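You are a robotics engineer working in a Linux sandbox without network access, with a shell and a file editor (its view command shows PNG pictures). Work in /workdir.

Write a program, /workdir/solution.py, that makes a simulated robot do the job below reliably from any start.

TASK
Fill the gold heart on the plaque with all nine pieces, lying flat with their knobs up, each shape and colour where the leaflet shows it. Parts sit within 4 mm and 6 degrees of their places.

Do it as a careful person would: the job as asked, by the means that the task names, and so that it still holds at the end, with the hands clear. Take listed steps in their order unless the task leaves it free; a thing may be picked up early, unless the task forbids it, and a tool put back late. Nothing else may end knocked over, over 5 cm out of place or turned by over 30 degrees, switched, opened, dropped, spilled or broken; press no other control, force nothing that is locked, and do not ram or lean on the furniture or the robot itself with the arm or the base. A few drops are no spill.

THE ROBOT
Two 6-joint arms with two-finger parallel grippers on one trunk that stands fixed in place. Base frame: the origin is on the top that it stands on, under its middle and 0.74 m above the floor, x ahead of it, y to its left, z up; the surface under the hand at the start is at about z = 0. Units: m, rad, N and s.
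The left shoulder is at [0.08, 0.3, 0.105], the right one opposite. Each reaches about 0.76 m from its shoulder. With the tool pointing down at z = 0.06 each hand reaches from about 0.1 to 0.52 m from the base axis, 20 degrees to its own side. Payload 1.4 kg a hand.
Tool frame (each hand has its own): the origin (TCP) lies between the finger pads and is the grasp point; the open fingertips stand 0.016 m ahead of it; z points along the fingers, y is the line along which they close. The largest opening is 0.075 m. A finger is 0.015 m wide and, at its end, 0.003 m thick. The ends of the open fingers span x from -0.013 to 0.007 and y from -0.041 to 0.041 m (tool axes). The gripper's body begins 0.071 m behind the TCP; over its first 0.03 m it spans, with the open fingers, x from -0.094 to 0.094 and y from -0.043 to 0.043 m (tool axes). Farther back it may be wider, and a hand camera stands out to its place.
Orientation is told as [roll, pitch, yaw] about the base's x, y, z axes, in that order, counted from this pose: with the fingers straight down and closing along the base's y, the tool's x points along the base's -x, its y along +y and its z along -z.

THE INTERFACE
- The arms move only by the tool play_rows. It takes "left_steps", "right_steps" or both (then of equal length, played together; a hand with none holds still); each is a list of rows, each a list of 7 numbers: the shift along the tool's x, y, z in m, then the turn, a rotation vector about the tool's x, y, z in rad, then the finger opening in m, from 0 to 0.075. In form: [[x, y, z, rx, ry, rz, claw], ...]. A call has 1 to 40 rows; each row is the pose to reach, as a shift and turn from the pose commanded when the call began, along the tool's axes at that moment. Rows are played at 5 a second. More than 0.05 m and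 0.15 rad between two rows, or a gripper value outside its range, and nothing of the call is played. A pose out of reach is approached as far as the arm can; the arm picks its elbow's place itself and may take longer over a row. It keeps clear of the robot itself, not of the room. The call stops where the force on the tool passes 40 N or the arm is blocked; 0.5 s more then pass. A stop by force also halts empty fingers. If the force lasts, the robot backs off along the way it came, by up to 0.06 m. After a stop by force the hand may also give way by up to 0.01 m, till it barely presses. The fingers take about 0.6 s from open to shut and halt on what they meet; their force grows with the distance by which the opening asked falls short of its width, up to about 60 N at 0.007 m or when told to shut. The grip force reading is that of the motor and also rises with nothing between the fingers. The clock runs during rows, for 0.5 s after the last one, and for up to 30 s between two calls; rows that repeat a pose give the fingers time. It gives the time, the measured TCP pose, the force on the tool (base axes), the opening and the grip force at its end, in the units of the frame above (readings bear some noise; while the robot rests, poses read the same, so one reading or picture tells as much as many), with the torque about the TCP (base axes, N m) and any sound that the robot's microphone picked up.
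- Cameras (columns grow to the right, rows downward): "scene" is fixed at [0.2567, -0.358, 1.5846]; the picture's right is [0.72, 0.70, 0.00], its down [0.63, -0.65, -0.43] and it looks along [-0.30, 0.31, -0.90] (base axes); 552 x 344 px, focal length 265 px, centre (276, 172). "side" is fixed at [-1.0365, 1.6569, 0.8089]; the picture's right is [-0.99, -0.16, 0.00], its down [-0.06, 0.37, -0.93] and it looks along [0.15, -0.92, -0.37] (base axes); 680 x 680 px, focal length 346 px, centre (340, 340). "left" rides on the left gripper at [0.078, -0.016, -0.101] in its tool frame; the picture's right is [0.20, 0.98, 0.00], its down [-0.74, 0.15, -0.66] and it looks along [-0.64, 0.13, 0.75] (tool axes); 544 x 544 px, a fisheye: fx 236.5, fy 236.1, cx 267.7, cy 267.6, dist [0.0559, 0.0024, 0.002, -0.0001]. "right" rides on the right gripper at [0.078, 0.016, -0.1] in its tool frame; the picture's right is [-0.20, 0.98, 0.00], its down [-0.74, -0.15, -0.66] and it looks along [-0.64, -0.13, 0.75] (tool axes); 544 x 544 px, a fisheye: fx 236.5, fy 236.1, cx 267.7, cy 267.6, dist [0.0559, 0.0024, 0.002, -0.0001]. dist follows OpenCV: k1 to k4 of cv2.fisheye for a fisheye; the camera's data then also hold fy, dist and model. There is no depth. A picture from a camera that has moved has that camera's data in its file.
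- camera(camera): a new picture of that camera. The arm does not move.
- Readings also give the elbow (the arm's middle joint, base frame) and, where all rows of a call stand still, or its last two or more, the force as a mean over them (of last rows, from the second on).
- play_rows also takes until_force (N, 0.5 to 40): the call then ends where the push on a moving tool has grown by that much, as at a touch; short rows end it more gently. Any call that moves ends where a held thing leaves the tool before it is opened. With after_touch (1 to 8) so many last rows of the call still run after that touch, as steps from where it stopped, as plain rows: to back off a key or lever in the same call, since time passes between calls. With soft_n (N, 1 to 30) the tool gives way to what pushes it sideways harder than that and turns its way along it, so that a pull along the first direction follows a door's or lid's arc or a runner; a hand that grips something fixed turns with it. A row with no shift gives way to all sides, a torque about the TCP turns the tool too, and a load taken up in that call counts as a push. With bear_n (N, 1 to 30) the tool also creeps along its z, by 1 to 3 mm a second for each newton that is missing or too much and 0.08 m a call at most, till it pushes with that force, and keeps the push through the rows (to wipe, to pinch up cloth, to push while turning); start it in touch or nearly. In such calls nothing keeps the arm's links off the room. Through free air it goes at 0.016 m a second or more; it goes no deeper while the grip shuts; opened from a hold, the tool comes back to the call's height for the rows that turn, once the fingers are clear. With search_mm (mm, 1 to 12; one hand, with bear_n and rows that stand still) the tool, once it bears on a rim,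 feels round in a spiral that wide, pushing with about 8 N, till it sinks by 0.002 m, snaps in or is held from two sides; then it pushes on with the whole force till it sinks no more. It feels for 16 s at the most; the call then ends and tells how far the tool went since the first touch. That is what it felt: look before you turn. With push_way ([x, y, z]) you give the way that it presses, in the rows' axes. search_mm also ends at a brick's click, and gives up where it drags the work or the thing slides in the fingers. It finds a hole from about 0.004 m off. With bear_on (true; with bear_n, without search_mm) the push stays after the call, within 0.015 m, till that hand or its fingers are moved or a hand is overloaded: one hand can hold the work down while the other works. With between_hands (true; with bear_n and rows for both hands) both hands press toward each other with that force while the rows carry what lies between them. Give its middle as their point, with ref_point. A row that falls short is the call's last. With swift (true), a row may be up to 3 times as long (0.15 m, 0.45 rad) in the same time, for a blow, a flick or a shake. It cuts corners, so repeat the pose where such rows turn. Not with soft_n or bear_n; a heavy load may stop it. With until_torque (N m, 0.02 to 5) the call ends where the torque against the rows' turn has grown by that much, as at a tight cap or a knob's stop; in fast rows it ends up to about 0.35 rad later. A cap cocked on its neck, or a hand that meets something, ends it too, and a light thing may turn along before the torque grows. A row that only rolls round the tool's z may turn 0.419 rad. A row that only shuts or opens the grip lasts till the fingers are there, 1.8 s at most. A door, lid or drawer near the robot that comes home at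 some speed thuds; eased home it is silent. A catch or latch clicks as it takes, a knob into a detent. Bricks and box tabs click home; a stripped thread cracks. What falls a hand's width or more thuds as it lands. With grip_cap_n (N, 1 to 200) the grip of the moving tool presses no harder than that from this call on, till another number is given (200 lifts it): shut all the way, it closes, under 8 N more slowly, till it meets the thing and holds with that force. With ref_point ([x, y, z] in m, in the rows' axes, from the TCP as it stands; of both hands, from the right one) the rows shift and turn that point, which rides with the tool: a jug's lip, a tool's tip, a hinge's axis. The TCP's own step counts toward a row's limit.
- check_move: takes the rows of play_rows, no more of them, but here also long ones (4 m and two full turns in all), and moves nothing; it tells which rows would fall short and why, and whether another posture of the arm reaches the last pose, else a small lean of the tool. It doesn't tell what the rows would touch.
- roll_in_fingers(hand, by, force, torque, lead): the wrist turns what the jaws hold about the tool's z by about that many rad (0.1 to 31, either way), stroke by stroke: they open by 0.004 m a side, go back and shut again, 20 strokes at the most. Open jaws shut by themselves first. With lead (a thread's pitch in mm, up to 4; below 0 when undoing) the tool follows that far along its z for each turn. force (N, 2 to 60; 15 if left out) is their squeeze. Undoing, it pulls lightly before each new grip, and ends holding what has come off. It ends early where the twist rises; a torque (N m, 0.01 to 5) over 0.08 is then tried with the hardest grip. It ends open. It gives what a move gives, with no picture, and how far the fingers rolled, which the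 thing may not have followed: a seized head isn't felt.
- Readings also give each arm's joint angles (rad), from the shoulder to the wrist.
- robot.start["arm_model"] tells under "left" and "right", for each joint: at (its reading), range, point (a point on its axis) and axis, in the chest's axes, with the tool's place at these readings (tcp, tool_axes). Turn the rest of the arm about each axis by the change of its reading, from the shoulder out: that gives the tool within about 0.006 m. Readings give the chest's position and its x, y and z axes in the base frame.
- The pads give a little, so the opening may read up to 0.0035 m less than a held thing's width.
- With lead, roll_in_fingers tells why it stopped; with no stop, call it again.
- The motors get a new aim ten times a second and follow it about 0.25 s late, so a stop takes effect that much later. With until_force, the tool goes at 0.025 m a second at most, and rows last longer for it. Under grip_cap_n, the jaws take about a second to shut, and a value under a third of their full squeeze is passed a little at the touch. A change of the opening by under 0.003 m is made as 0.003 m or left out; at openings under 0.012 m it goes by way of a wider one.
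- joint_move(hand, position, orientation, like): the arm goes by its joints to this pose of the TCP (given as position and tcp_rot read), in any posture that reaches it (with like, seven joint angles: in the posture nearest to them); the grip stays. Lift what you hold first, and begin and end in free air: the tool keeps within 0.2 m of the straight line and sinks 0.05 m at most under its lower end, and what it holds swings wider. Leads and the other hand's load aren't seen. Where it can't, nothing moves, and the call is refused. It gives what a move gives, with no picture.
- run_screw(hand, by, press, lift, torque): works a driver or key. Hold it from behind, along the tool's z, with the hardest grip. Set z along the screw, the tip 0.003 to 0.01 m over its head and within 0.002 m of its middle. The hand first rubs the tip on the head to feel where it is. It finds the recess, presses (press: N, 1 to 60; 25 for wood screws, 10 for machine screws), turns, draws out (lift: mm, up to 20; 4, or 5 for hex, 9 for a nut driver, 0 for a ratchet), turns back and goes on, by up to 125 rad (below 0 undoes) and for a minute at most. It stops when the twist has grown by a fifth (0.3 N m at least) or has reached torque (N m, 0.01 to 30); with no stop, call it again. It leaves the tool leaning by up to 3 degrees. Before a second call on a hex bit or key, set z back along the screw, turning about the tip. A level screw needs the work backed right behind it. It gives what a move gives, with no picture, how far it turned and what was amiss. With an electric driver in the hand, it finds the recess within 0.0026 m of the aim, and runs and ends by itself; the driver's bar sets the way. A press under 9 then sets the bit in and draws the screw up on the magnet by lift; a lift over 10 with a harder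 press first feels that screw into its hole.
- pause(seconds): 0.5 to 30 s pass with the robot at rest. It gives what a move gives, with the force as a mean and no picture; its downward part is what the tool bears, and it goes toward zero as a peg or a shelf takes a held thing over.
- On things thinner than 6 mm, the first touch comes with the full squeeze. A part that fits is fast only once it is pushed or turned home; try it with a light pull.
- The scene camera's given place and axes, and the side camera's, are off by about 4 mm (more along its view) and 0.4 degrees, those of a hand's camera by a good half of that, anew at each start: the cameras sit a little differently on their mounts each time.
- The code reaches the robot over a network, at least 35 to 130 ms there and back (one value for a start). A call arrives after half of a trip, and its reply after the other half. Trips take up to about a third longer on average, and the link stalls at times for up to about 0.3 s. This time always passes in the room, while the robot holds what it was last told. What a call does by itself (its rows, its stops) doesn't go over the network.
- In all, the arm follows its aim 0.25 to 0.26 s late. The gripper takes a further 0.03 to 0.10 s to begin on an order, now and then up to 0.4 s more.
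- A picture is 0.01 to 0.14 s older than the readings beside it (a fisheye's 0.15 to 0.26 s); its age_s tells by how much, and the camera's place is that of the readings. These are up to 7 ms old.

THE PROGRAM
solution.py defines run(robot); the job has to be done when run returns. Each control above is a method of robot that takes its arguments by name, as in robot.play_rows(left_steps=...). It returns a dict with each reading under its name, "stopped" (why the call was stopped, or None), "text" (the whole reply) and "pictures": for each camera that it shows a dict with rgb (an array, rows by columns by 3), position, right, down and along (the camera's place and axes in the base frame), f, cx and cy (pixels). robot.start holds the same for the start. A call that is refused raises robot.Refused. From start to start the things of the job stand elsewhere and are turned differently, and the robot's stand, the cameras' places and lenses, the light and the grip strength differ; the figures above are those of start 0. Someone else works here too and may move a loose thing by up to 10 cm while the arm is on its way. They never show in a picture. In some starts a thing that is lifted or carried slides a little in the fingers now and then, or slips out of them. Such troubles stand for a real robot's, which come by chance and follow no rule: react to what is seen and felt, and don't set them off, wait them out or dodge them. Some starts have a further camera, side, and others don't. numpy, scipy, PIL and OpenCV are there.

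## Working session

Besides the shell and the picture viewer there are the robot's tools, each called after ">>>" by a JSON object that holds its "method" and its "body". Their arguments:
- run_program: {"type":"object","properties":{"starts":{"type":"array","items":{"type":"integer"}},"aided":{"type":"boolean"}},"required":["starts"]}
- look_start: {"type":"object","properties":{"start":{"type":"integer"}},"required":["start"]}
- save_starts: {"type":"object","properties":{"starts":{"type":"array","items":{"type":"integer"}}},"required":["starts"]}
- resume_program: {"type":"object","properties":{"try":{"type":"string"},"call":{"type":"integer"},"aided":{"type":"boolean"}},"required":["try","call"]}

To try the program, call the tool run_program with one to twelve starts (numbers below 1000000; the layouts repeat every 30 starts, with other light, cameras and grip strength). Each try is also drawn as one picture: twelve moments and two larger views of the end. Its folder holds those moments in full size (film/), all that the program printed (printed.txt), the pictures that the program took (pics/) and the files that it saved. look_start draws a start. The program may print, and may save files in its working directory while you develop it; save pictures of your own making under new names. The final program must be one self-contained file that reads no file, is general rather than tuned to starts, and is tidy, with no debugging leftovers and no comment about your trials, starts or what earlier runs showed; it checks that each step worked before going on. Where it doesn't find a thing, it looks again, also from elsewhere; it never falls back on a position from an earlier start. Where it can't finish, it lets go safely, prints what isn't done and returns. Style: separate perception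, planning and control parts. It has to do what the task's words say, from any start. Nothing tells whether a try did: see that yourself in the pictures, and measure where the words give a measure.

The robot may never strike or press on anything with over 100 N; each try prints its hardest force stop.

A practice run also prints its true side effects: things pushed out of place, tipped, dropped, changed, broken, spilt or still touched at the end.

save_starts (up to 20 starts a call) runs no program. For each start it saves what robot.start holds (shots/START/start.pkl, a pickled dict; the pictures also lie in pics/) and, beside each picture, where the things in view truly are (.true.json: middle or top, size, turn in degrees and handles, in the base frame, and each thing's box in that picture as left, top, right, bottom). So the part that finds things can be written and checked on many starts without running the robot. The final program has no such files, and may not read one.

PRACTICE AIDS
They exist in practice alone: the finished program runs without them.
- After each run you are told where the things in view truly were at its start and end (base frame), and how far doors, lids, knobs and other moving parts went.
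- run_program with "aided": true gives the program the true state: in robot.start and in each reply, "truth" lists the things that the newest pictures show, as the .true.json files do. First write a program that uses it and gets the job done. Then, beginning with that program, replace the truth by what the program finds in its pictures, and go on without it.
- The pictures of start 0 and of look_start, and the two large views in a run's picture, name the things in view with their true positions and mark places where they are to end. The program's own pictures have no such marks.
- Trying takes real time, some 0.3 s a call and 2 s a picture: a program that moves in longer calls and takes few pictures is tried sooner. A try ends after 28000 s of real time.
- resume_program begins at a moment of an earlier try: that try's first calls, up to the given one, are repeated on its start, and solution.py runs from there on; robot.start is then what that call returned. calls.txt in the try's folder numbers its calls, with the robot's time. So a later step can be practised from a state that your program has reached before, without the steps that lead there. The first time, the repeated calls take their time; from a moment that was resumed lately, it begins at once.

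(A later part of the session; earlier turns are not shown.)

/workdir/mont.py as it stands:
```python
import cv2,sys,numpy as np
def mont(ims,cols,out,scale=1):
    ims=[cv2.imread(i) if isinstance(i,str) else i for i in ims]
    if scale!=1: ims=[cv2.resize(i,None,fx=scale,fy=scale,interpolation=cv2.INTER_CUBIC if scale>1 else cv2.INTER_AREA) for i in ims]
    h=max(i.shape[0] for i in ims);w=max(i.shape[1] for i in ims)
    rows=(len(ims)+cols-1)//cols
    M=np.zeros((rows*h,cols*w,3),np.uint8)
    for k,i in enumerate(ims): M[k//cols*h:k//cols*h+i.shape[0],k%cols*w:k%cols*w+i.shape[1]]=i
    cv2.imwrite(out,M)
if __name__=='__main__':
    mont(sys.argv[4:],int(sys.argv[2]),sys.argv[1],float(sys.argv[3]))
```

View /workdir/v/a.png

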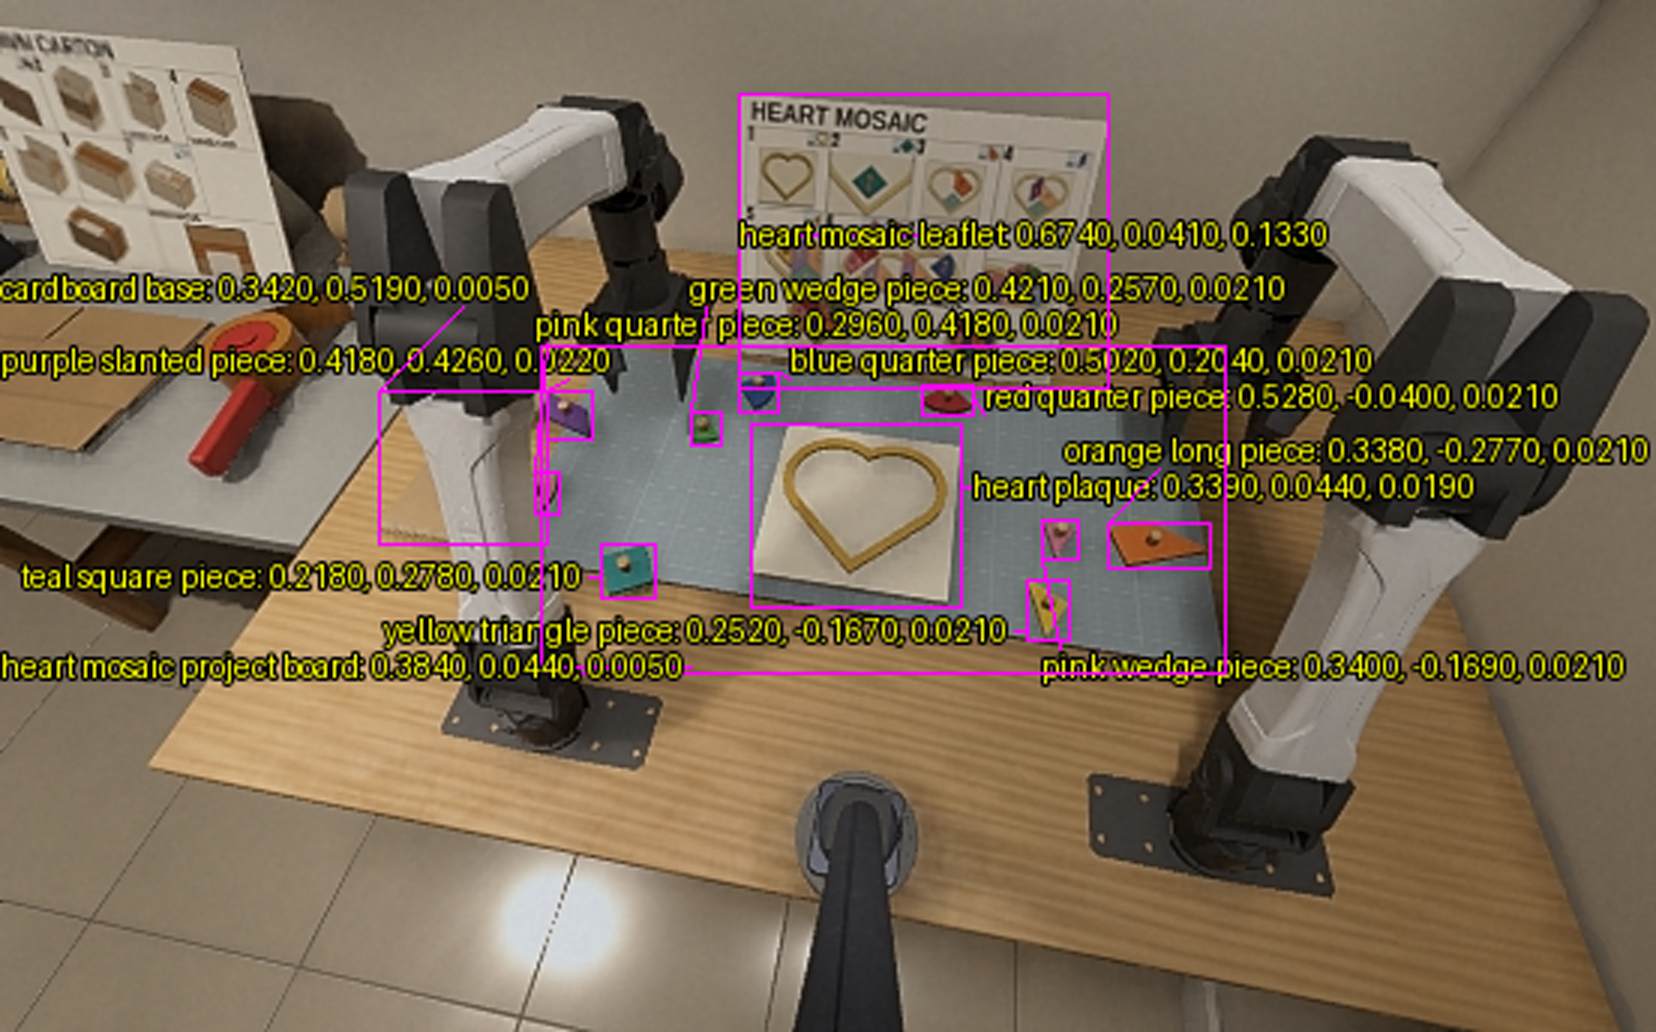

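```bash
cd /workdir; cat > base.py <<'E'
import numpy as np, pickle, time
from scipy.spatial.transform import Rotation as Rot
R0=np.diag([-1.,1,-1])
def rot_of(rpy): return Rot.from_euler('xyz',rpy).as_matrix()@R0
def rpy_of(R): return Rot.from_matrix(R@R0.T).as_euler('xyz')
class Arm:
    def __init__(s,robot,side):
        s.robot=robot;s.side=side;s.r=robot.start
        s.p,s.R=s.meas();s.w=0.075
    def meas(s): return np.array(s.r[s.side+'_position']),rot_of(s.r[s.side+'_tcp_rot'])
    def rows(s,p,R,w=None,step=0.04,rstep=0.12,hold=1):
        w=s.w if w is None else w
        d=s.R.T@(np.array(p)-s.p); rv=Rot.from_matrix(s.R.T@R).as_rotvec()
        n=max(1,int(np.ceil(max(np.linalg.norm(d)/step,np.linalg.norm(rv)/rstep))))
        rows=[[*map(float,d*k/n),*map(float,rv*k/n),w] for k in range(1,n+1)]
        return rows+[rows[-1]]*hold
    def go(s,p,R,w=None,step=0.04,rstep=0.12,hold=1,**kw):
        rows=s.rows(p,R,w,step,rstep,hold)
        s.r=s.robot.play_rows(**{s.side+'_steps':rows},**kw)
        s.p=np.array(p,float);s.R=R;s.w=rows[-1][6]
        return s.r
E
cat > body.py <<'E'
def run(robot):
    print([a for a in dir(robot) if not a.startswith('_')])
    L=Arm(robot,'left')
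    out=[]
    tr={t['name']:t for t in robot.start['truth']} if isinstance(robot.start['truth'],list) else robot.start['truth']
    print(tr)
    lf=np.array(tr['heart mosaic leaflet']['centre'])
    first=True
    for dx,dy,z,pitch in [(-0.22,0.1,0.2,-0.5),(-0.15,0.1,0.15,-0.7),(-0.15,0.0,0.15,-0.7),(-0.15,-0.1,0.15,-0.7),(-0.12,-0.08,0.2,-0.9),(-0.12,0.08,0.2,-0.9),(-0.08,0.08,0.27,-1.0),(-0.08,-0.08,0.27,-1.0)]:
        p=[lf[0]+dx,lf[1]+dy,z]
        t=time.time()
        r=L.go(p,rot_of([0,pitch,0]))
        print(time.time()-t,p,pitch,r['left_position'],r['left_tcp_rot'],r['stopped'],list(r['pictures']))
        if first: print(r['text'],list(r))
        t=time.time()
        c=robot.camera(camera='left')
        print(time.time()-t)
        if first: print(c['text'],list(c))
        first=False
        out.append(c)
    print(robot.check_move(left_steps=[[0.1,0,0,0,0,0,0.07],[-0.5,0,0,0,0,0,0.07]]))
    pickle.dump(out,open('out.pkl','wb'))
E
cat base.py body.py > solution.py
```

```text
(no output)
```

>>> {"method": "run_program", "body": {"starts": [1], "aided": true}}

```text
start 1: the program ran to its end; ended at 13 s after 17 calls; force stops 0; side effects: none; picture: runs/004_start1/film.png
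truly, at the start (base frame, m): heart plaque middle [0.341, 0.092, 0.019], turned -90.0 degrees; teal square piece middle [0.218, 0.32, 0.021], turned -48.0 degrees; orange long piece middle [0.36, -0.246, 0.021], turned -35.0 degrees; purple slanted piece middle [0.494, 0.418, 0.021], turned -147.0 degrees; yellow triangle piece middle [0.282, -0.124, 0.021], turned 29.0 degrees; red quarter piece middle [0.517, 0.022, 0.021], turned 62.0 degrees; pink quarter piece middle [0.312, 0.275, 0.021], turned -160.0 degrees; blue quarter piece middle [0.507, 0.119, 0.021], turned -52.0 degrees; green wedge piece middle [0.532, 0.204, 0.021], turned -11.0 degrees; pink wedge piece middle [0.387, -0.103, 0.021], turned 15.0 degrees; heart mosaic project board middle [0.386, 0.092, 0.005], turned -90.0 degrees; cardboard base middle [0.32, 0.581, 0.005], turned 91.0 degrees; heart mosaic leaflet middle [0.671, 0.116, 0.133], turned -90.0 degrees; keepsake album project board middle [0.372, 0.094, -0.136], turned -90.0 degrees; green paper tube middle [0.372, -0.206, -0.244], turned -90.0 degrees; purple paper tube middle [0.372, -0.096, -0.244], turned -90.0 degrees
truly, at the end (base frame, m): heart plaque middle [0.341, 0.092, 0.019], turned -90.0 degrees; teal square piece middle [0.218, 0.32, 0.021], turned -48.0 degrees; orange long piece middle [0.36, -0.246, 0.021], turned -35.0 degrees; purple slanted piece middle [0.494, 0.418, 0.021], turned -147.0 degrees; yellow triangle piece middle [0.282, -0.124, 0.021], turned 29.0 degrees; red quarter piece middle [0.517, 0.022, 0.021], turned 62.0 degrees; pink quarter piece middle [0.312, 0.275, 0.021], turned -160.0 degrees; blue quarter piece middle [0.507, 0.119, 0.021], turned -52.0 degrees; green wedge piece middle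 [0.532, 0.204, 0.021], turned -11.0 degrees; pink wedge piece middle [0.387, -0.103, 0.021], turned 15.0 degrees; heart mosaic leaflet middle [0.671, 0.116, 0.133], turned -90.0 degrees; heart mosaic project board middle [0.386, 0.092, 0.005], turned -90.0 degrees; green paper tube middle [0.372, -0.206, -0.244], turned -90.0 degrees; purple paper tube middle [0.372, -0.096, -0.244], turned -90.0 degrees
': None, 'text': "left hand would fall short: row 2 (row 2: the arm can't take that pose from this posture; short by 0.498 m and 0.0 rad; no clear posture reaches the last pose from here)", 'left hand would fall short': "row 2 (row 2: the arm can't take that pose from this posture; short by 0.498 m and 0.0 rad; no clear posture reaches the last pose from here)", 'truth': [{'name': 'heart plaque', 'centre': [0.341, 0.092, 0.019], 'size': [0.21, 0.21, 0.02], 'yaw': -90.0, 'tilt': 0, 'foot_top_z': [0.009, 0.029]}, {'name': 'teal square piece', 'centre': [0.218, 0.32, 0.021], 'size': [0.067, 0.067, 0.024], 'yaw': -48.0, 'tilt': 0, 'foot_top_z': [0.009, 0.033]}, {'name': 'orange long piece', 'centre': [0.36, -0.246, 0.021], 'size': [0.067, 0.101, 0.024], 'yaw': -35.0, 'tilt': 0, 'foot_top_z': [0.009, 0.033]}, {'name': 'purple slanted piece', 'centre': [0.494, 0.418, 0.021], 'size': [0.033, 0.1, 0.024], 'yaw': -147.0, 'tilt': 0, 'foot_top_z': [0.009, 0.033]}, {'name': 'yellow triangle piece', 'centre': [0.282, -0.124, 0.021], 'size': [0.033, 0.066, 0.024], 'yaw': 29.0, 'tilt': 0, 'foot_top_z': [0.009, 0.033]}, {'name': 'red quarter piece', 'centre': [0.517, 0.022, 0.021], 'size': [0.067, 0.047, 0.024], 'yaw': 62.0, 'tilt': 0, 'foot_top_z': [0.009, 0.033]}, {'name': 'pink quarter piece', 'centre': [0.312, 0.275, 0.021], 'size': [0.047, 0.067, 0.024], 'yaw': -160.0, 'tilt': 0,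 'foot_top_z': [0.009, 0.033]}, {'name': 'blue quarter piece', 'centre': [0.507, 0.119, 0.021], 'size': [0.047, 0.067, 0.024], 'yaw': -52.0, 'tilt': 0, 'foot_top_z': [0.009, 0.033]}, {'name': 'green wedge piece', 'centre': [0.532, 0.204, 0.021], 'size': [0.033, 0.047, 0.024], 'yaw': -11.0, 'tilt': 0, 'foot_top_z': [0.009, 0.033]}, {'name': 'pink wedge piece', 'centre': [0.387, -0.103, 0.021], 'size': [0.033, 0.047, 0.024], 'yaw': 15.0, 'tilt': 0, 'foot_top_z': [0.009, 0.033]}, {'name': 'heart mosaic leaflet', 'centre': [0.671, 0.116, 0.133], 'size': [0.42, 0.193, 0.265], 'yaw': -90.0, 'tilt': 0, 'foot_top_z': [0.0, 0.265]}, {'name': 'heart mosaic project board', 'centre': [0.386, 0.092, 0.005], 'size': [0.76, 0.34, 0.009], 'yaw': -90.0, 'tilt': 0, 'foot_top_z': [0.0, 0.009]}, {'name': 'green paper tube', 'centre': [0.372, -0.206, -0.244], 'size': [0.042, 0.042, 0.08], 'yaw': -90.0, 'tilt': 0, 'foot_top_z': [-0.284, -0.204]}, {'name': 'purple paper tube', 'centre': [0.372, -0.096, -0.244], 'size': [0.042, 0.042, 0.08], 'yaw': -90.0, 'tilt': 0, 'foot_top_z': [-0.284, -0.204]}], 'pictures': {}}
```

```bash
cd /workdir; ls runs/004_start1 runs/004_start1/pics runs/004_start1/film; cut -c1-600 runs/004_start1/printed.txt | head -70; cat runs/004_start1/calls.txt | cut -c1-200
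```

```text
runs/004_start1:
calls.txt
film
film.png
out.pkl
pics
printed.txt
solution.py

runs/004_start1/film:
00_0s.png
01_0s.png
02_6s.png
03_6s.png
04_6s.png
05_6s.png
06_12s.png
07_12s.png
08_12s.png
09_12s.png
10_13s.png
11_13s.png

runs/004_start1/pics:
000_left.json
000_left.png
000_right.json
000_right.png
000_scene.json
000_scene.png
000_side.json
000_side.png
002_left.json
002_left.png
004_left.json
004_left.png
006_left.json
006_left.png
009_left.json
009_left.png
011_left.json
011_left.png
013_left.json
013_left.png
015_left.json
015_left.png
018_left.json
018_left.png
['Refused', 'start']
{'heart plaque': {'name': 'heart plaque', 'centre': [0.341, 0.092, 0.019], 'size': [0.21, 0.21, 0.02], 'yaw': -90.0, 'tilt': 0, 'foot_top_z': [0.009, 0.029]}, 'teal square piece': {'name': 'teal square piece', 'centre': [0.218, 0.32, 0.021], 'size': [0.067, 0.067, 0.024], 'yaw': -48.0, 'tilt': 0, 'foot_top_z': [0.009, 0.033]}, 'orange long piece': {'name': 'orange long piece', 'centre': [0.36, -0.246, 0.021], 'size': [0.067, 0.101, 0.024], 'yaw': -35.0, 'tilt': 0, 'foot_top_z': [0.009, 0.033]}, 'purple slanted piece': {'name': 'purple slanted piece', 'centre': [0.494, 0.418, 0.021], 'size': [0
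0.5048909187316895 [np.float64(0.45100000000000007), np.float64(0.21600000000000003), 0.2] -0.5 [0.4469, 0.2165, 0.187] [0.003, -0.448, -0.014] None []
time_s: 1.8
left_position: [0.4469, 0.2165, 0.187]
left_tcp_rot: [0.003, -0.448, -0.014]
left_contact_force: [0.4, 0.7, -1.6]
left_ft_torque: [-0.02, 0.05, -0.02]
left_gripper_width: 0.075
left_grip_force: 0.0
left_joint angles: [0.232, 0.262, 0.0, 1.297, 1.143, 1.667, 0.195]
left_elbow: [0.1458, 0.28, 0.3599]
right_position: [0.3977, -0.2948, 0.1219]
right_tcp_rot: [0.014, 0.021, -0.005]
right_contact_force: [0.3, 0.2, -0.5]
right_ft_torque: [0.01, 0.01, -0.03]
right_gripper_width: 0.075
right_grip_force: 0.0
right_joint angles: [0.007, 0.45, 0.0, 1.286, 1.424, 1.557, 0.012]
right_elbow: [0.1951, -0.2991, 0.3431]
left joints allow a turn about the tool's z of: [2.269, -1.92]
chest position: [0.0001, -0.0001, 0.1051]
chest axes: [[1.0, 0.0, 0.0], [0.0, 1.0, 0.0], [0.0, 0.0, 1.0]] ['stopped', 'text', 'time_s', 'left_position', 'left_tcp_rot', 'left_contact_force', 'left_ft_torque', 'left_gripper_width', 'left_grip_force', 'left_joint angles', 'left_elbow', 'right_position', 'right_tcp_rot', 'right_contact_force', 'right_ft_torque', 'right_gripper_width', 'right_grip_force', 'right_joint angles', 'right_elbow', "left joints allow a turn about the tool's z of", 'chest position', 'chest axes', 'truth', 'pictures']
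0.798025369644165
taken ['stopped', 'text', 'taken', 'truth', 'pictures']
0.4716322422027588 [np.float64(0.521), np.float64(0.21600000000000003), 0.15] -0.7 [0.5182, 0.2116, 0.1571] [-0.019, -0.702, 0.007] None []
0.5603852272033691
0.46030497550964355 [np.float64(0.521), np.float64(0.116), 0.15] -0.7 [0.5183, 0.1153, 0.1529] [-0.014, -0.707, -0.007] None []
0.5096237659454346
0.46176815032958984 [np.float64(0.521), np.float64(0.016), 0.15] -0.7 [0.5182, 0.015, 0.1544] [-0.019, -0.707, -0.003] None []
0.5804388523101807
0.3777925968170166 [np.float64(0.551), np.float64(0.036000000000000004), 0.2] -0.9 [0.5486, 0.0314, 0.1879] [-0.003, -0.867, -0.005] None []
0.494931697845459
0.5028176307678223 [np.float64(0.551), np.float64(0.196), 0.2] -0.9 [0.5529, 0.1974, 0.1914] [0.008, -0.872, 0.011] None []
0.5789315700531006
0.48924803733825684 [np.float64(0.5910000000000001), np.float64(0.196), 0.27] -1.0 [0.589, 0.1921, 0.2748] [-0.021, -1.017, 0.02] None []
0.6177294254302979
0.489408016204834 [np.float64(0.5910000000000001), np.float64(0.036000000000000004), 0.27] -1.0 [0.5903, 0.0688, 0.2761] [-0.024, -1.018, -0.002] None []
0.5928151607513428
{'stopped': None, 'text': "left hand would fall short: row 2 (row 2: the arm can't take that pose from this posture; short by 0.498 m and 0.0 rad; no clear posture reaches the last pose from here)", 'left hand would fall short': "row 2 (row 2: the arm can't take that pose from this posture; short by 0.498 m and 0.0 rad; no clear posture reaches the last pose from here)", 'truth': [{'name': 'heart plaque', 'centre': [0.341, 0.092, 0.019], 'size': [0.21, 0.21, 0.02], 'yaw': -90.0, 'tilt': 0, 'foot_top_z': [0.009, 0.029]}, {'name': 'teal square piece', 'centre': [0.218, 0.32, 0.021], 'size': [0.0
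1 1.8 s play_rows
2 1.9 s camera
3 3.4 s play_rows
4 3.4 s camera
5 4.8 s play_rows
6 4.9 s camera
7 6.4 s play_rows
8 6.5 s camera
9 7.7 s play_rows
10 7.8 s camera
11 9.4 s play_rows
12 9.5 s camera
13 10.9 s play_rows
14 11.0 s camera
15 12.4 s play_rows
16 12.5 s camera
17 12.6 s check_move
```

```bash
cd /workdir; cat > rect.py <<'E'
import cv2,numpy as np,json,sys
def proj(c,P):
    R=np.array([c['right'],c['down'],c['along']]);q=(P-np.array(c['position']))@R.T
    r=np.hypot(q[...,0],q[...,1]);th=np.arctan2(r,q[...,2]);k=c['dist'];t2=th*th
    d=th*(1+t2*(k[0]+t2*(k[1]+t2*(k[2]+t2*k[3]))))/np.maximum(r,1e-9)
    return np.stack([c['f']*d*q[...,0]+c['cx'],c['fy']*d*q[...,1]+c['cy']],-1)
def leaf(f,cen):
    c=json.load(open(f+'.json'));im=cv2.imread(f+'.png')
    up=np.array([0.15,0,0.265]);up/=np.linalg.norm(up)
    u,v=np.meshgrid(np.linspace(0.25,-0.25,1000),np.linspace(0.18,-0.18,720))
    P=np.array(cen)+u[...,None]*np.array([0,1,0])+v[...,None]*up
    m=proj(c,P).astype(np.float32)
    return cv2.remap(im,m[...,0],m[...,1],cv2.INTER_CUBIC)
if __name__=='__main__':
    from mont import mont
    mont([leaf(f'runs/004_start1/pics/{k}_left',[0.655,0.116,0.133]) for k in ['004','009','011','015']],2,'v/a.png',0.8)
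E
python3 rect.py; python3 mont.py v/b.png 3 1 runs/004_start1/pics/0{02,04,06,09,11,15}_left.png
```

```text
(no output)
```

View /workdir/v/a.png

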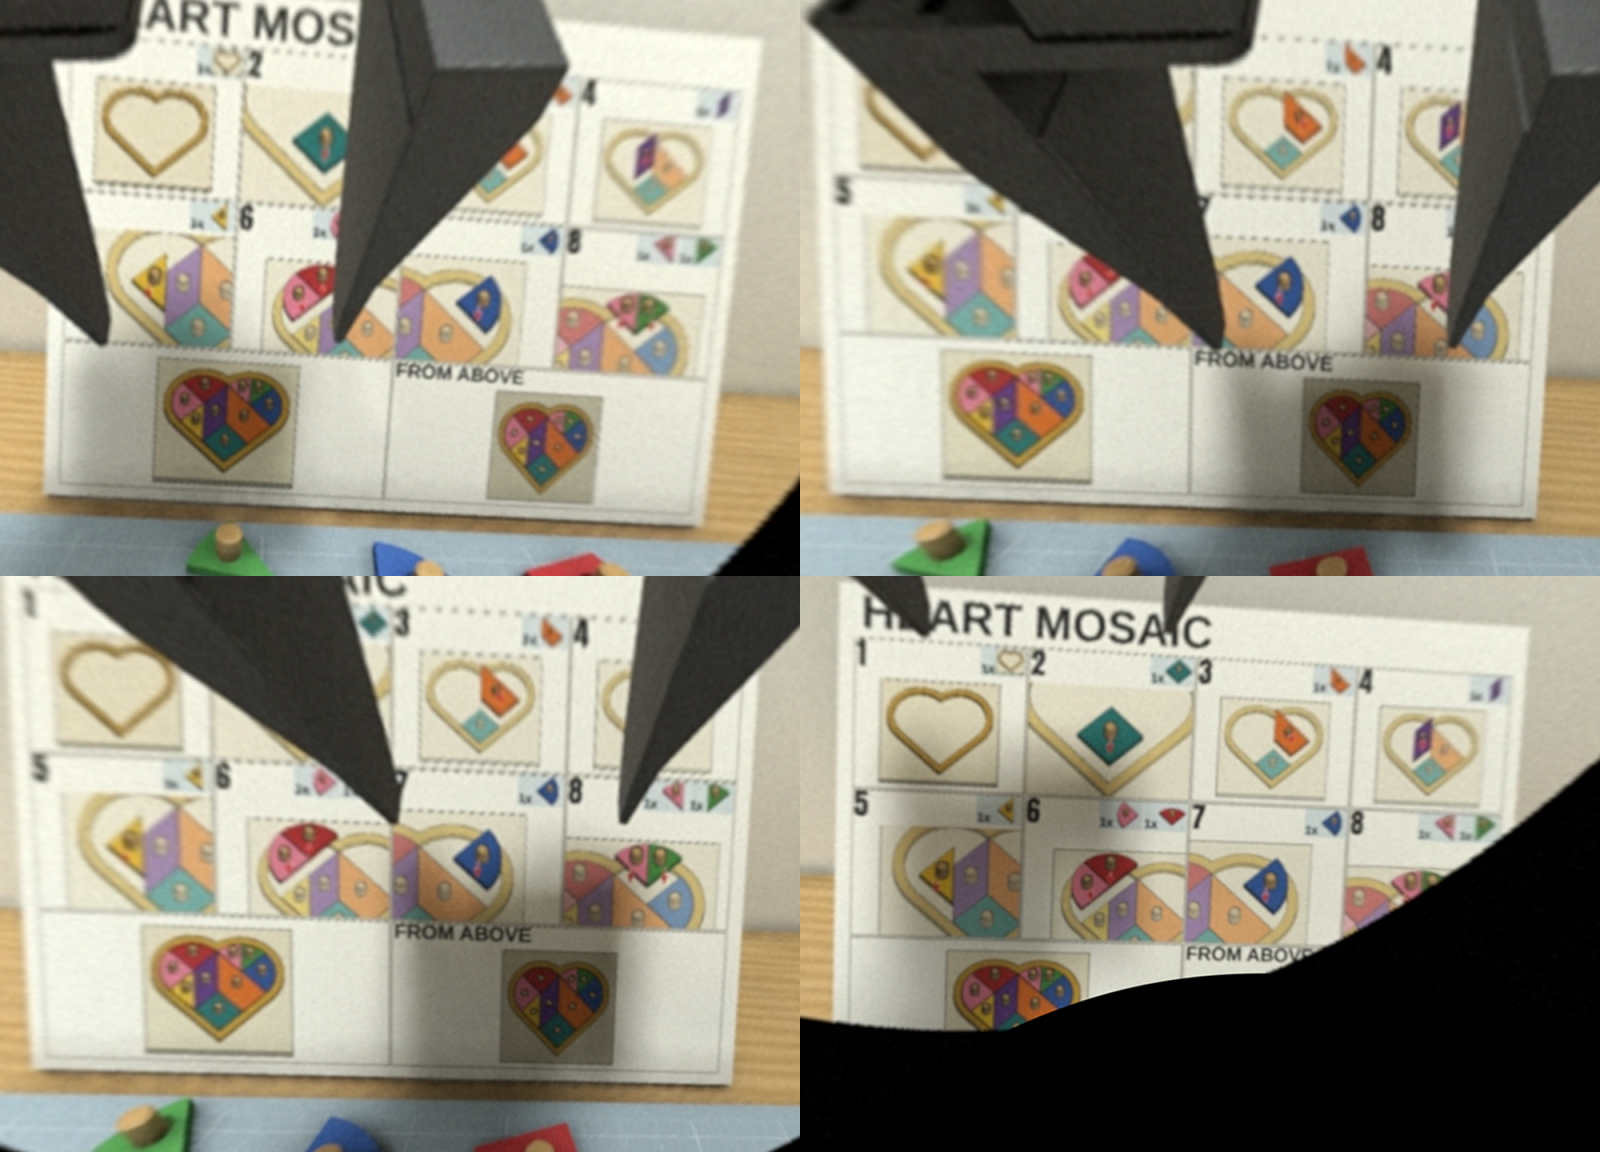

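```bash
cd /workdir; cat > chk.py <<'E'
import json,cv2,numpy as np,pickle
from rect import proj
from mont import mont
out=[]
for s in range(30):
    st=pickle.load(open(f'shots/{s}/start.pkl','rb'))
    T={x['name']:x for c in ['scene','left','right','side'] for x in json.load(open(f'shots/{s}/pics/000_{c}.true.json'))['things']}
    cen=np.array(T['heart mosaic leaflet']['centre']) if 'heart mosaic leaflet' in T else np.array([0.669,0,0.133])
    side='left' if cen[1]>0.02 else 'right'
    c=st['pictures'][side]; im=c['rgb'][...,::-1]
    up=np.array([0.15,0,0.265]);up/=np.linalg.norm(up)
    u,v=np.meshgrid(np.linspace(0.0,-0.22,260),np.linspace(0.0,-0.19,200))
    P=cen-[0.016,0,0]+u[...,None]*np.array([0,1,0])+v[...,None]*up
    m=proj(c,P).astype(np.float32)
    o=cv2.remap(np.ascontiguousarray(im),m[...,0],m[...,1],cv2.INTER_CUBIC)
    cv2.putText(o,str(s),(5,20),0,0.7,(0,0,255),2)
    out.append(o)
    if s<6: print([(st['pictures'][k]['f'],st['pictures'][k]['fy'],st['pictures'][k]['cx'],st['pictures'][k]['cy'],st['pictures'][k]['dist']) for k in ('left','right')])
mont(out,6,'v/a.png')
E
python3 chk.py
```

```text
[(236.5, 236.1, 267.7, 267.6, array([ 0.0559,  0.0024,  0.002 , -0.0001])), (236.5, 236.1, 267.7, 267.6, array([ 0.0559,  0.0024,  0.002 , -0.0001]))]
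[(236.5, 236.1, 267.7, 267.6, array([ 0.0559,  0.0024,  0.002 , -0.0001])), (236.5, 236.1, 267.7, 267.6, array([ 0.0559,  0.0024,  0.002 , -0.0001]))]
[(236.5, 236.1, 267.7, 267.6, array([ 0.0559,  0.0024,  0.002 , -0.0001])), (236.5, 236.1, 267.7, 267.6, array([ 0.0559,  0.0024,  0.002 , -0.0001]))]
[(236.5, 236.1, 267.7, 267.6, array([ 0.0559,  0.0024,  0.002 , -0.0001])), (236.5, 236.1, 267.7, 267.6, array([ 0.0559,  0.0024,  0.002 , -0.0001]))]
[(236.5, 236.1, 267.7, 267.6, array([ 0.0559,  0.0024,  0.002 , -0.0001])), (236.5, 236.1, 267.7, 267.6, array([ 0.0559,  0.0024,  0.002 , -0.0001]))]
[(236.5, 236.1, 267.7, 267.6, array([ 0.0559,  0.0024,  0.002 , -0.0001])), (236.5, 236.1, 267.7, 267.6, array([ 0.0559,  0.0024,  0.002 , -0.0001]))]
```

View /workdir/v/a.png

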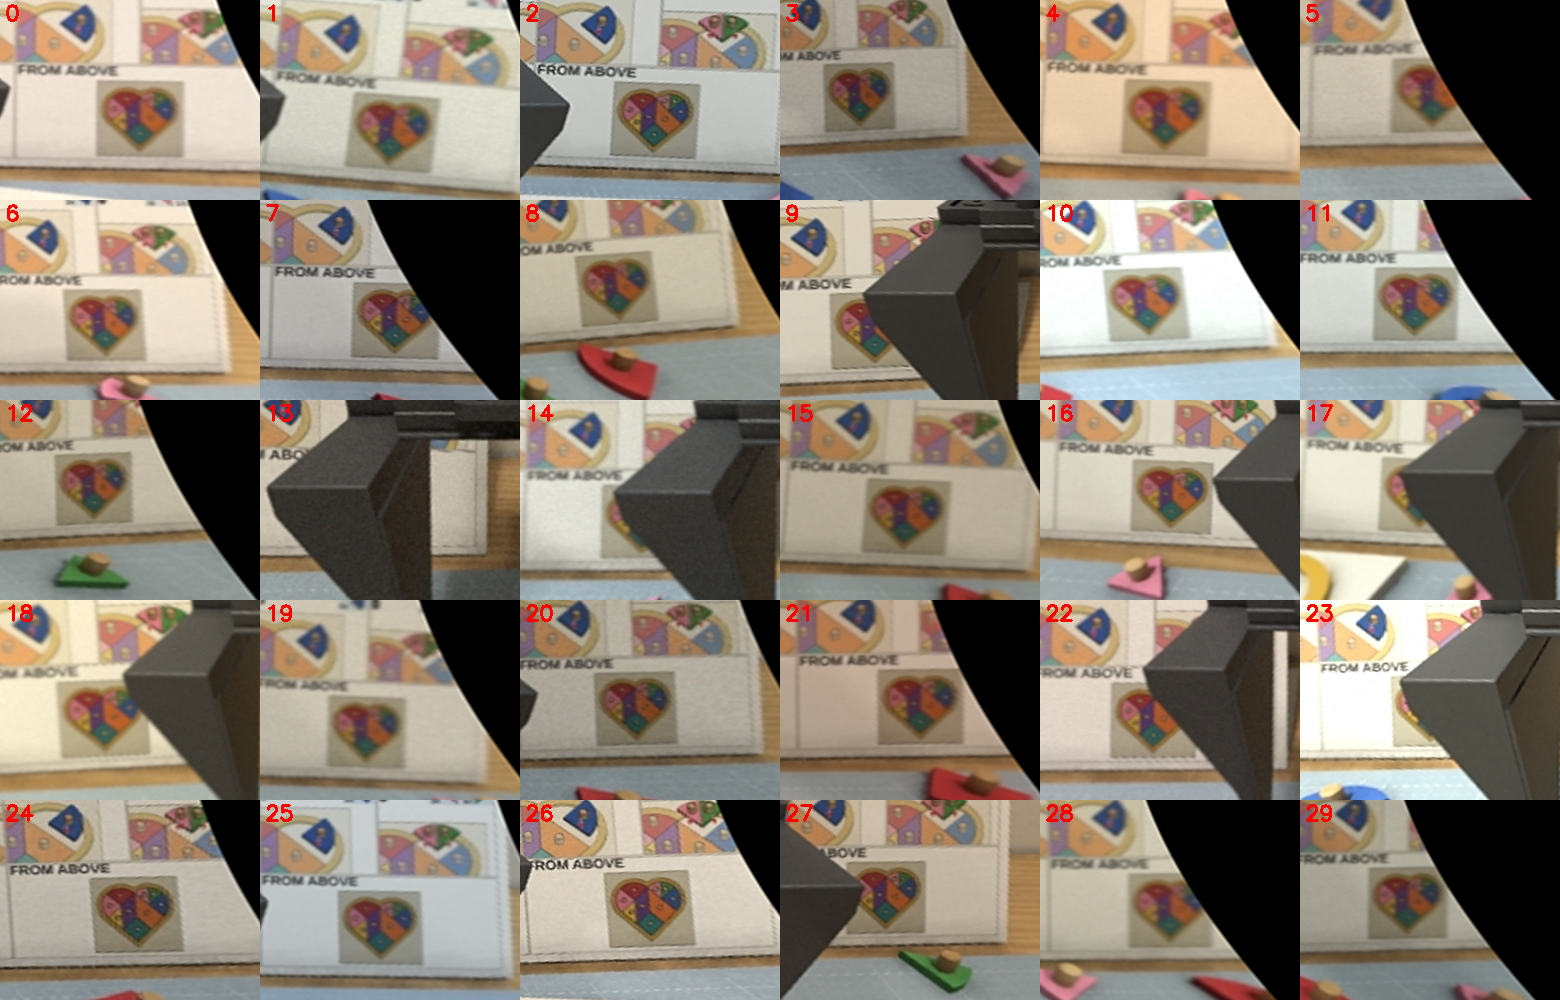

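```bash
cd /workdir; cat > kin.py <<'E'
import numpy as np
from scipy.spatial.transform import Rotation as Rot
R0=np.diag([-1.,1,-1])
def rot_of(rpy): return Rot.from_euler('xyz',rpy).as_matrix()@R0
def rpy_of(R): return Rot.from_matrix(R@R0.T).as_euler('xyz')
def expm(v):
    th=np.linalg.norm(v)
    K=np.array([[0,-v[2],v[1]],[v[2],0,-v[0]],[-v[1],v[0],0]])
    if th<1e-9: return np.eye(3)+K
    return np.eye(3)+np.sin(th)/th*K+(1-np.cos(th))/th**2*K@K
def logm(R): return Rot.from_matrix(R).as_rotvec()
IDX=[0,1,3,4,5,6]
class Kin:
    def __init__(s,start,side):
        m=start['arm_model'][side];c=np.array(start['chest position'])
        s.q0=np.array(m['at'])[IDX];s.lim=np.array(m['range'])[IDX]
        s.pt=np.array(m['point'])[IDX]+c;s.ax=np.array(m['axis'])[IDX];s.ax/=np.linalg.norm(s.ax,axis=1)[:,None]
        s.p0=np.array(m['tcp'])+c;s.R0=Rot.from_matrix(np.array(m['tool_axes']).T).as_matrix()
    def fk(s,q,jac=False):
        R=np.eye(3);t=np.zeros(3);A=[];P=[]
        for i in range(6):
            A.append(R@s.ax[i]);P.append(R@s.pt[i]+t)
            E=expm(s.ax[i]*(q[i]-s.q0[i]))
            t=t+R@(s.pt[i]-E@s.pt[i]);R=R@E
        p=R@s.p0+t;Rt=R@s.R0
        if not jac: return p,Rt
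        A=np.array(A);J=np.vstack([np.cross(A,p-np.array(P)).T,A.T])
        return p,Rt,J
    def ik(s,p,R,q=None):
        q=s.q0.copy() if q is None else np.array(q,float)
        for _ in range(60):
            pp,RR,J=s.fk(q,True)
            e=np.r_[p-pp,logm(R@RR.T)]
            if np.abs(e).max()<1e-6: return q
            d=np.linalg.solve(J.T@J+1e-7*np.eye(6),J.T@e)
            q=q+d*min(1,0.4/np.abs(d).max())
        return None
E
cat > body.py <<'E'
import pickle,time
def Rz(a): return expm(np.array([0,0,a]))
class Arm:
    def __init__(s,robot,side):
        s.robot=robot;s.side=side;s.r=robot.start;s.k=Kin(robot.start,side)
        s.p,s.R=s.meas();s.w=0.075;s.log=[]
    def meas(s): return np.array(s.r[s.side+'_position']),rot_of(s.r[s.side+'_tcp_rot'])
    def q(s): return np.array(s.r[s.side+'_joint angles'])[IDX]
    def path(s,poses,w=None,**kw):
        w=s.w if w is None else w
        rows=[[*map(float,s.R.T@(p-s.p)),*map(float,logm(s.R.T@R)),w] for p,R in poses]
        s.r=s.robot.play_rows(**{s.side+'_steps':rows},**kw)
        s.p,s.R=poses[-1];s.w=w
        s.log.append((s.p,s.R,{k:v for k,v in s.r.items() if k not in('truth','pictures','text')}))
    def go(s,p,R,w=None,step=0.04,rstep=0.12,hold=1,**kw):
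        p=np.array(p,float);d=p-s.p;rv=logm(s.R.T@R)
        n=max(1,int(np.ceil(max(np.linalg.norm(d)/step,np.linalg.norm(rv)/rstep))))
        P=[(s.p+d*k/n,s.R@expm(rv*k/n)) for k in range(1,n+1)]
        s.path(P+[P[-1]]*hold,w,**kw)
    def goq(s,q,**kw): s.go(*s.k.fk(q),**kw)
    def look(s):
        c=s.robot.camera(camera=s.side)
        return dict(pic=c['pictures'][s.side],truth=c.get('truth'),r=s.log[-1][2],side=s.side)
def run(robot):
    L=Arm(robot,'left')
    tr={t['name']:t for t in robot.start['truth']}
    pc=np.array(tr['heart plaque']['centre'])
    out=[]
    rng=np.random.default_rng(0)
    az=np.arctan2(pc[1]-0.3,pc[0]-0.06)
    # views of the plaque
    for z,yaw,pitch,fw in [(0.14,0,0,0.05),(0.10,0,0,0.04),(0.06,0,0,0.04),(0.06,0.8,0,0.03),(0.06,1.6,0,0.03),(0.12,1.6,0,0.06),(0.12,0.8,-0.3,0.08),(0.1,0,-0.4,0.08),(0.06,-0.8,0,0.03),(0.06,-1.6,0,0.03),(0.12,-1.6,0,0.06),(0.12,-0.8,0,0.06),(0.08,0,0.3,0.0)]:
        d=np.array([np.cos(az+yaw),np.sin(az+yaw),0])
        L.go(np.r_[pc[:2],z]+fw*d,rot_of([0,pitch,az+yaw]))
        out.append(L.look())
    L.go(np.r_[pc[:2],0.08],rot_of([0,0,az]))
    q=L.k.ik(L.p,L.R,L.q())
    n0=len(L.log)
    for j in range(6):
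        a=[0.008,0.008,0.008,0.02,0.02,0.02][j]
        for m in [1,2,3,4,3,2,1,0,-1,-2,-3,-4,0]:
            qq=q.copy();qq[j]+=a*m
            L.goq(qq,hold=0)
            if m in(4,-4): out.append(L.look())
    pickle.dump((out,L.log,n0,robot.start),open('out.pkl','wb'))
E
cat kin.py body.py > solution.py
```

```text
(no output)
```

>>> {"method": "run_program", "body": {"starts": [24], "aided": true}}

```text
start 24: the program ran to its end; ended at 88 s after 117 calls; force stops 0; side effects: none; picture: runs/005_start24/film.png
truly, at the start (base frame, m): heart plaque middle [0.339, 0.094, 0.019], turned -90.0 degrees; teal square piece middle [0.267, 0.438, 0.021], turned -80.0 degrees; orange long piece middle [0.346, -0.201, 0.021], turned 153.0 degrees; purple slanted piece middle [0.46, 0.465, 0.021], turned -117.0 degrees; yellow triangle piece middle [0.247, -0.182, 0.021], turned 33.0 degrees; red quarter piece middle [0.511, 0.034, 0.021], turned 62.0 degrees; pink quarter piece middle [0.248, 0.28, 0.021], turned -13.0 degrees; blue quarter piece middle [0.505, 0.296, 0.021], turned 0.0 degrees; green wedge piece middle [0.375, 0.247, 0.021], turned 161.0 degrees; pink wedge piece middle [0.359, -0.087, 0.021], turned 158.0 degrees; heart mosaic project board middle [0.384, 0.094, 0.005], turned -90.0 degrees; cardboard base middle [0.264, 0.586, 0.005], turned 92.0 degrees; heart mosaic leaflet middle [0.676, 0.072, 0.133], turned -91.0 degrees; caddy shell middle [0.412, 0.094, -0.261], turned -90.0 degrees; desk caddy project board middle [0.372, 0.094, -0.28], turned -90.0 degrees
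truly, at the end (base frame, m): heart plaque middle [0.339, 0.094, 0.019], turned -90.0 degrees; teal square piece middle [0.267, 0.438, 0.021], turned -80.0 degrees; orange long piece middle [0.346, -0.201, 0.021], turned 153.0 degrees; purple slanted piece middle [0.46, 0.465, 0.021], turned -117.0 degrees; yellow triangle piece middle [0.247, -0.182, 0.021], turned 33.0 degrees; red quarter piece middle [0.511, 0.034, 0.021], turned 62.0 degrees; pink quarter piece middle [0.248, 0.28, 0.021], turned -13.0 degrees; blue quarter piece middle [0.505, 0.296, 0.021], turned 0.0 degrees; green wedge piece middle [0.375, 0.247, 0.021], turned 161.0 degrees; pink wedge piece middle [0.359, -0.087, 0.021], turned 158.0 degrees; heart mosaic project board middle [0.384, 0.094, 0.005], turned -90.0 degrees; heart mosaic leaflet middle [0.676, 0.072, 0.133], turned -91.0 degrees; caddy shell middle [0.412, 0.094, -0.261], turned -90.0 degrees; desk caddy project board middle [0.372, 0.094, -0.28], turned -90.0 degrees
```

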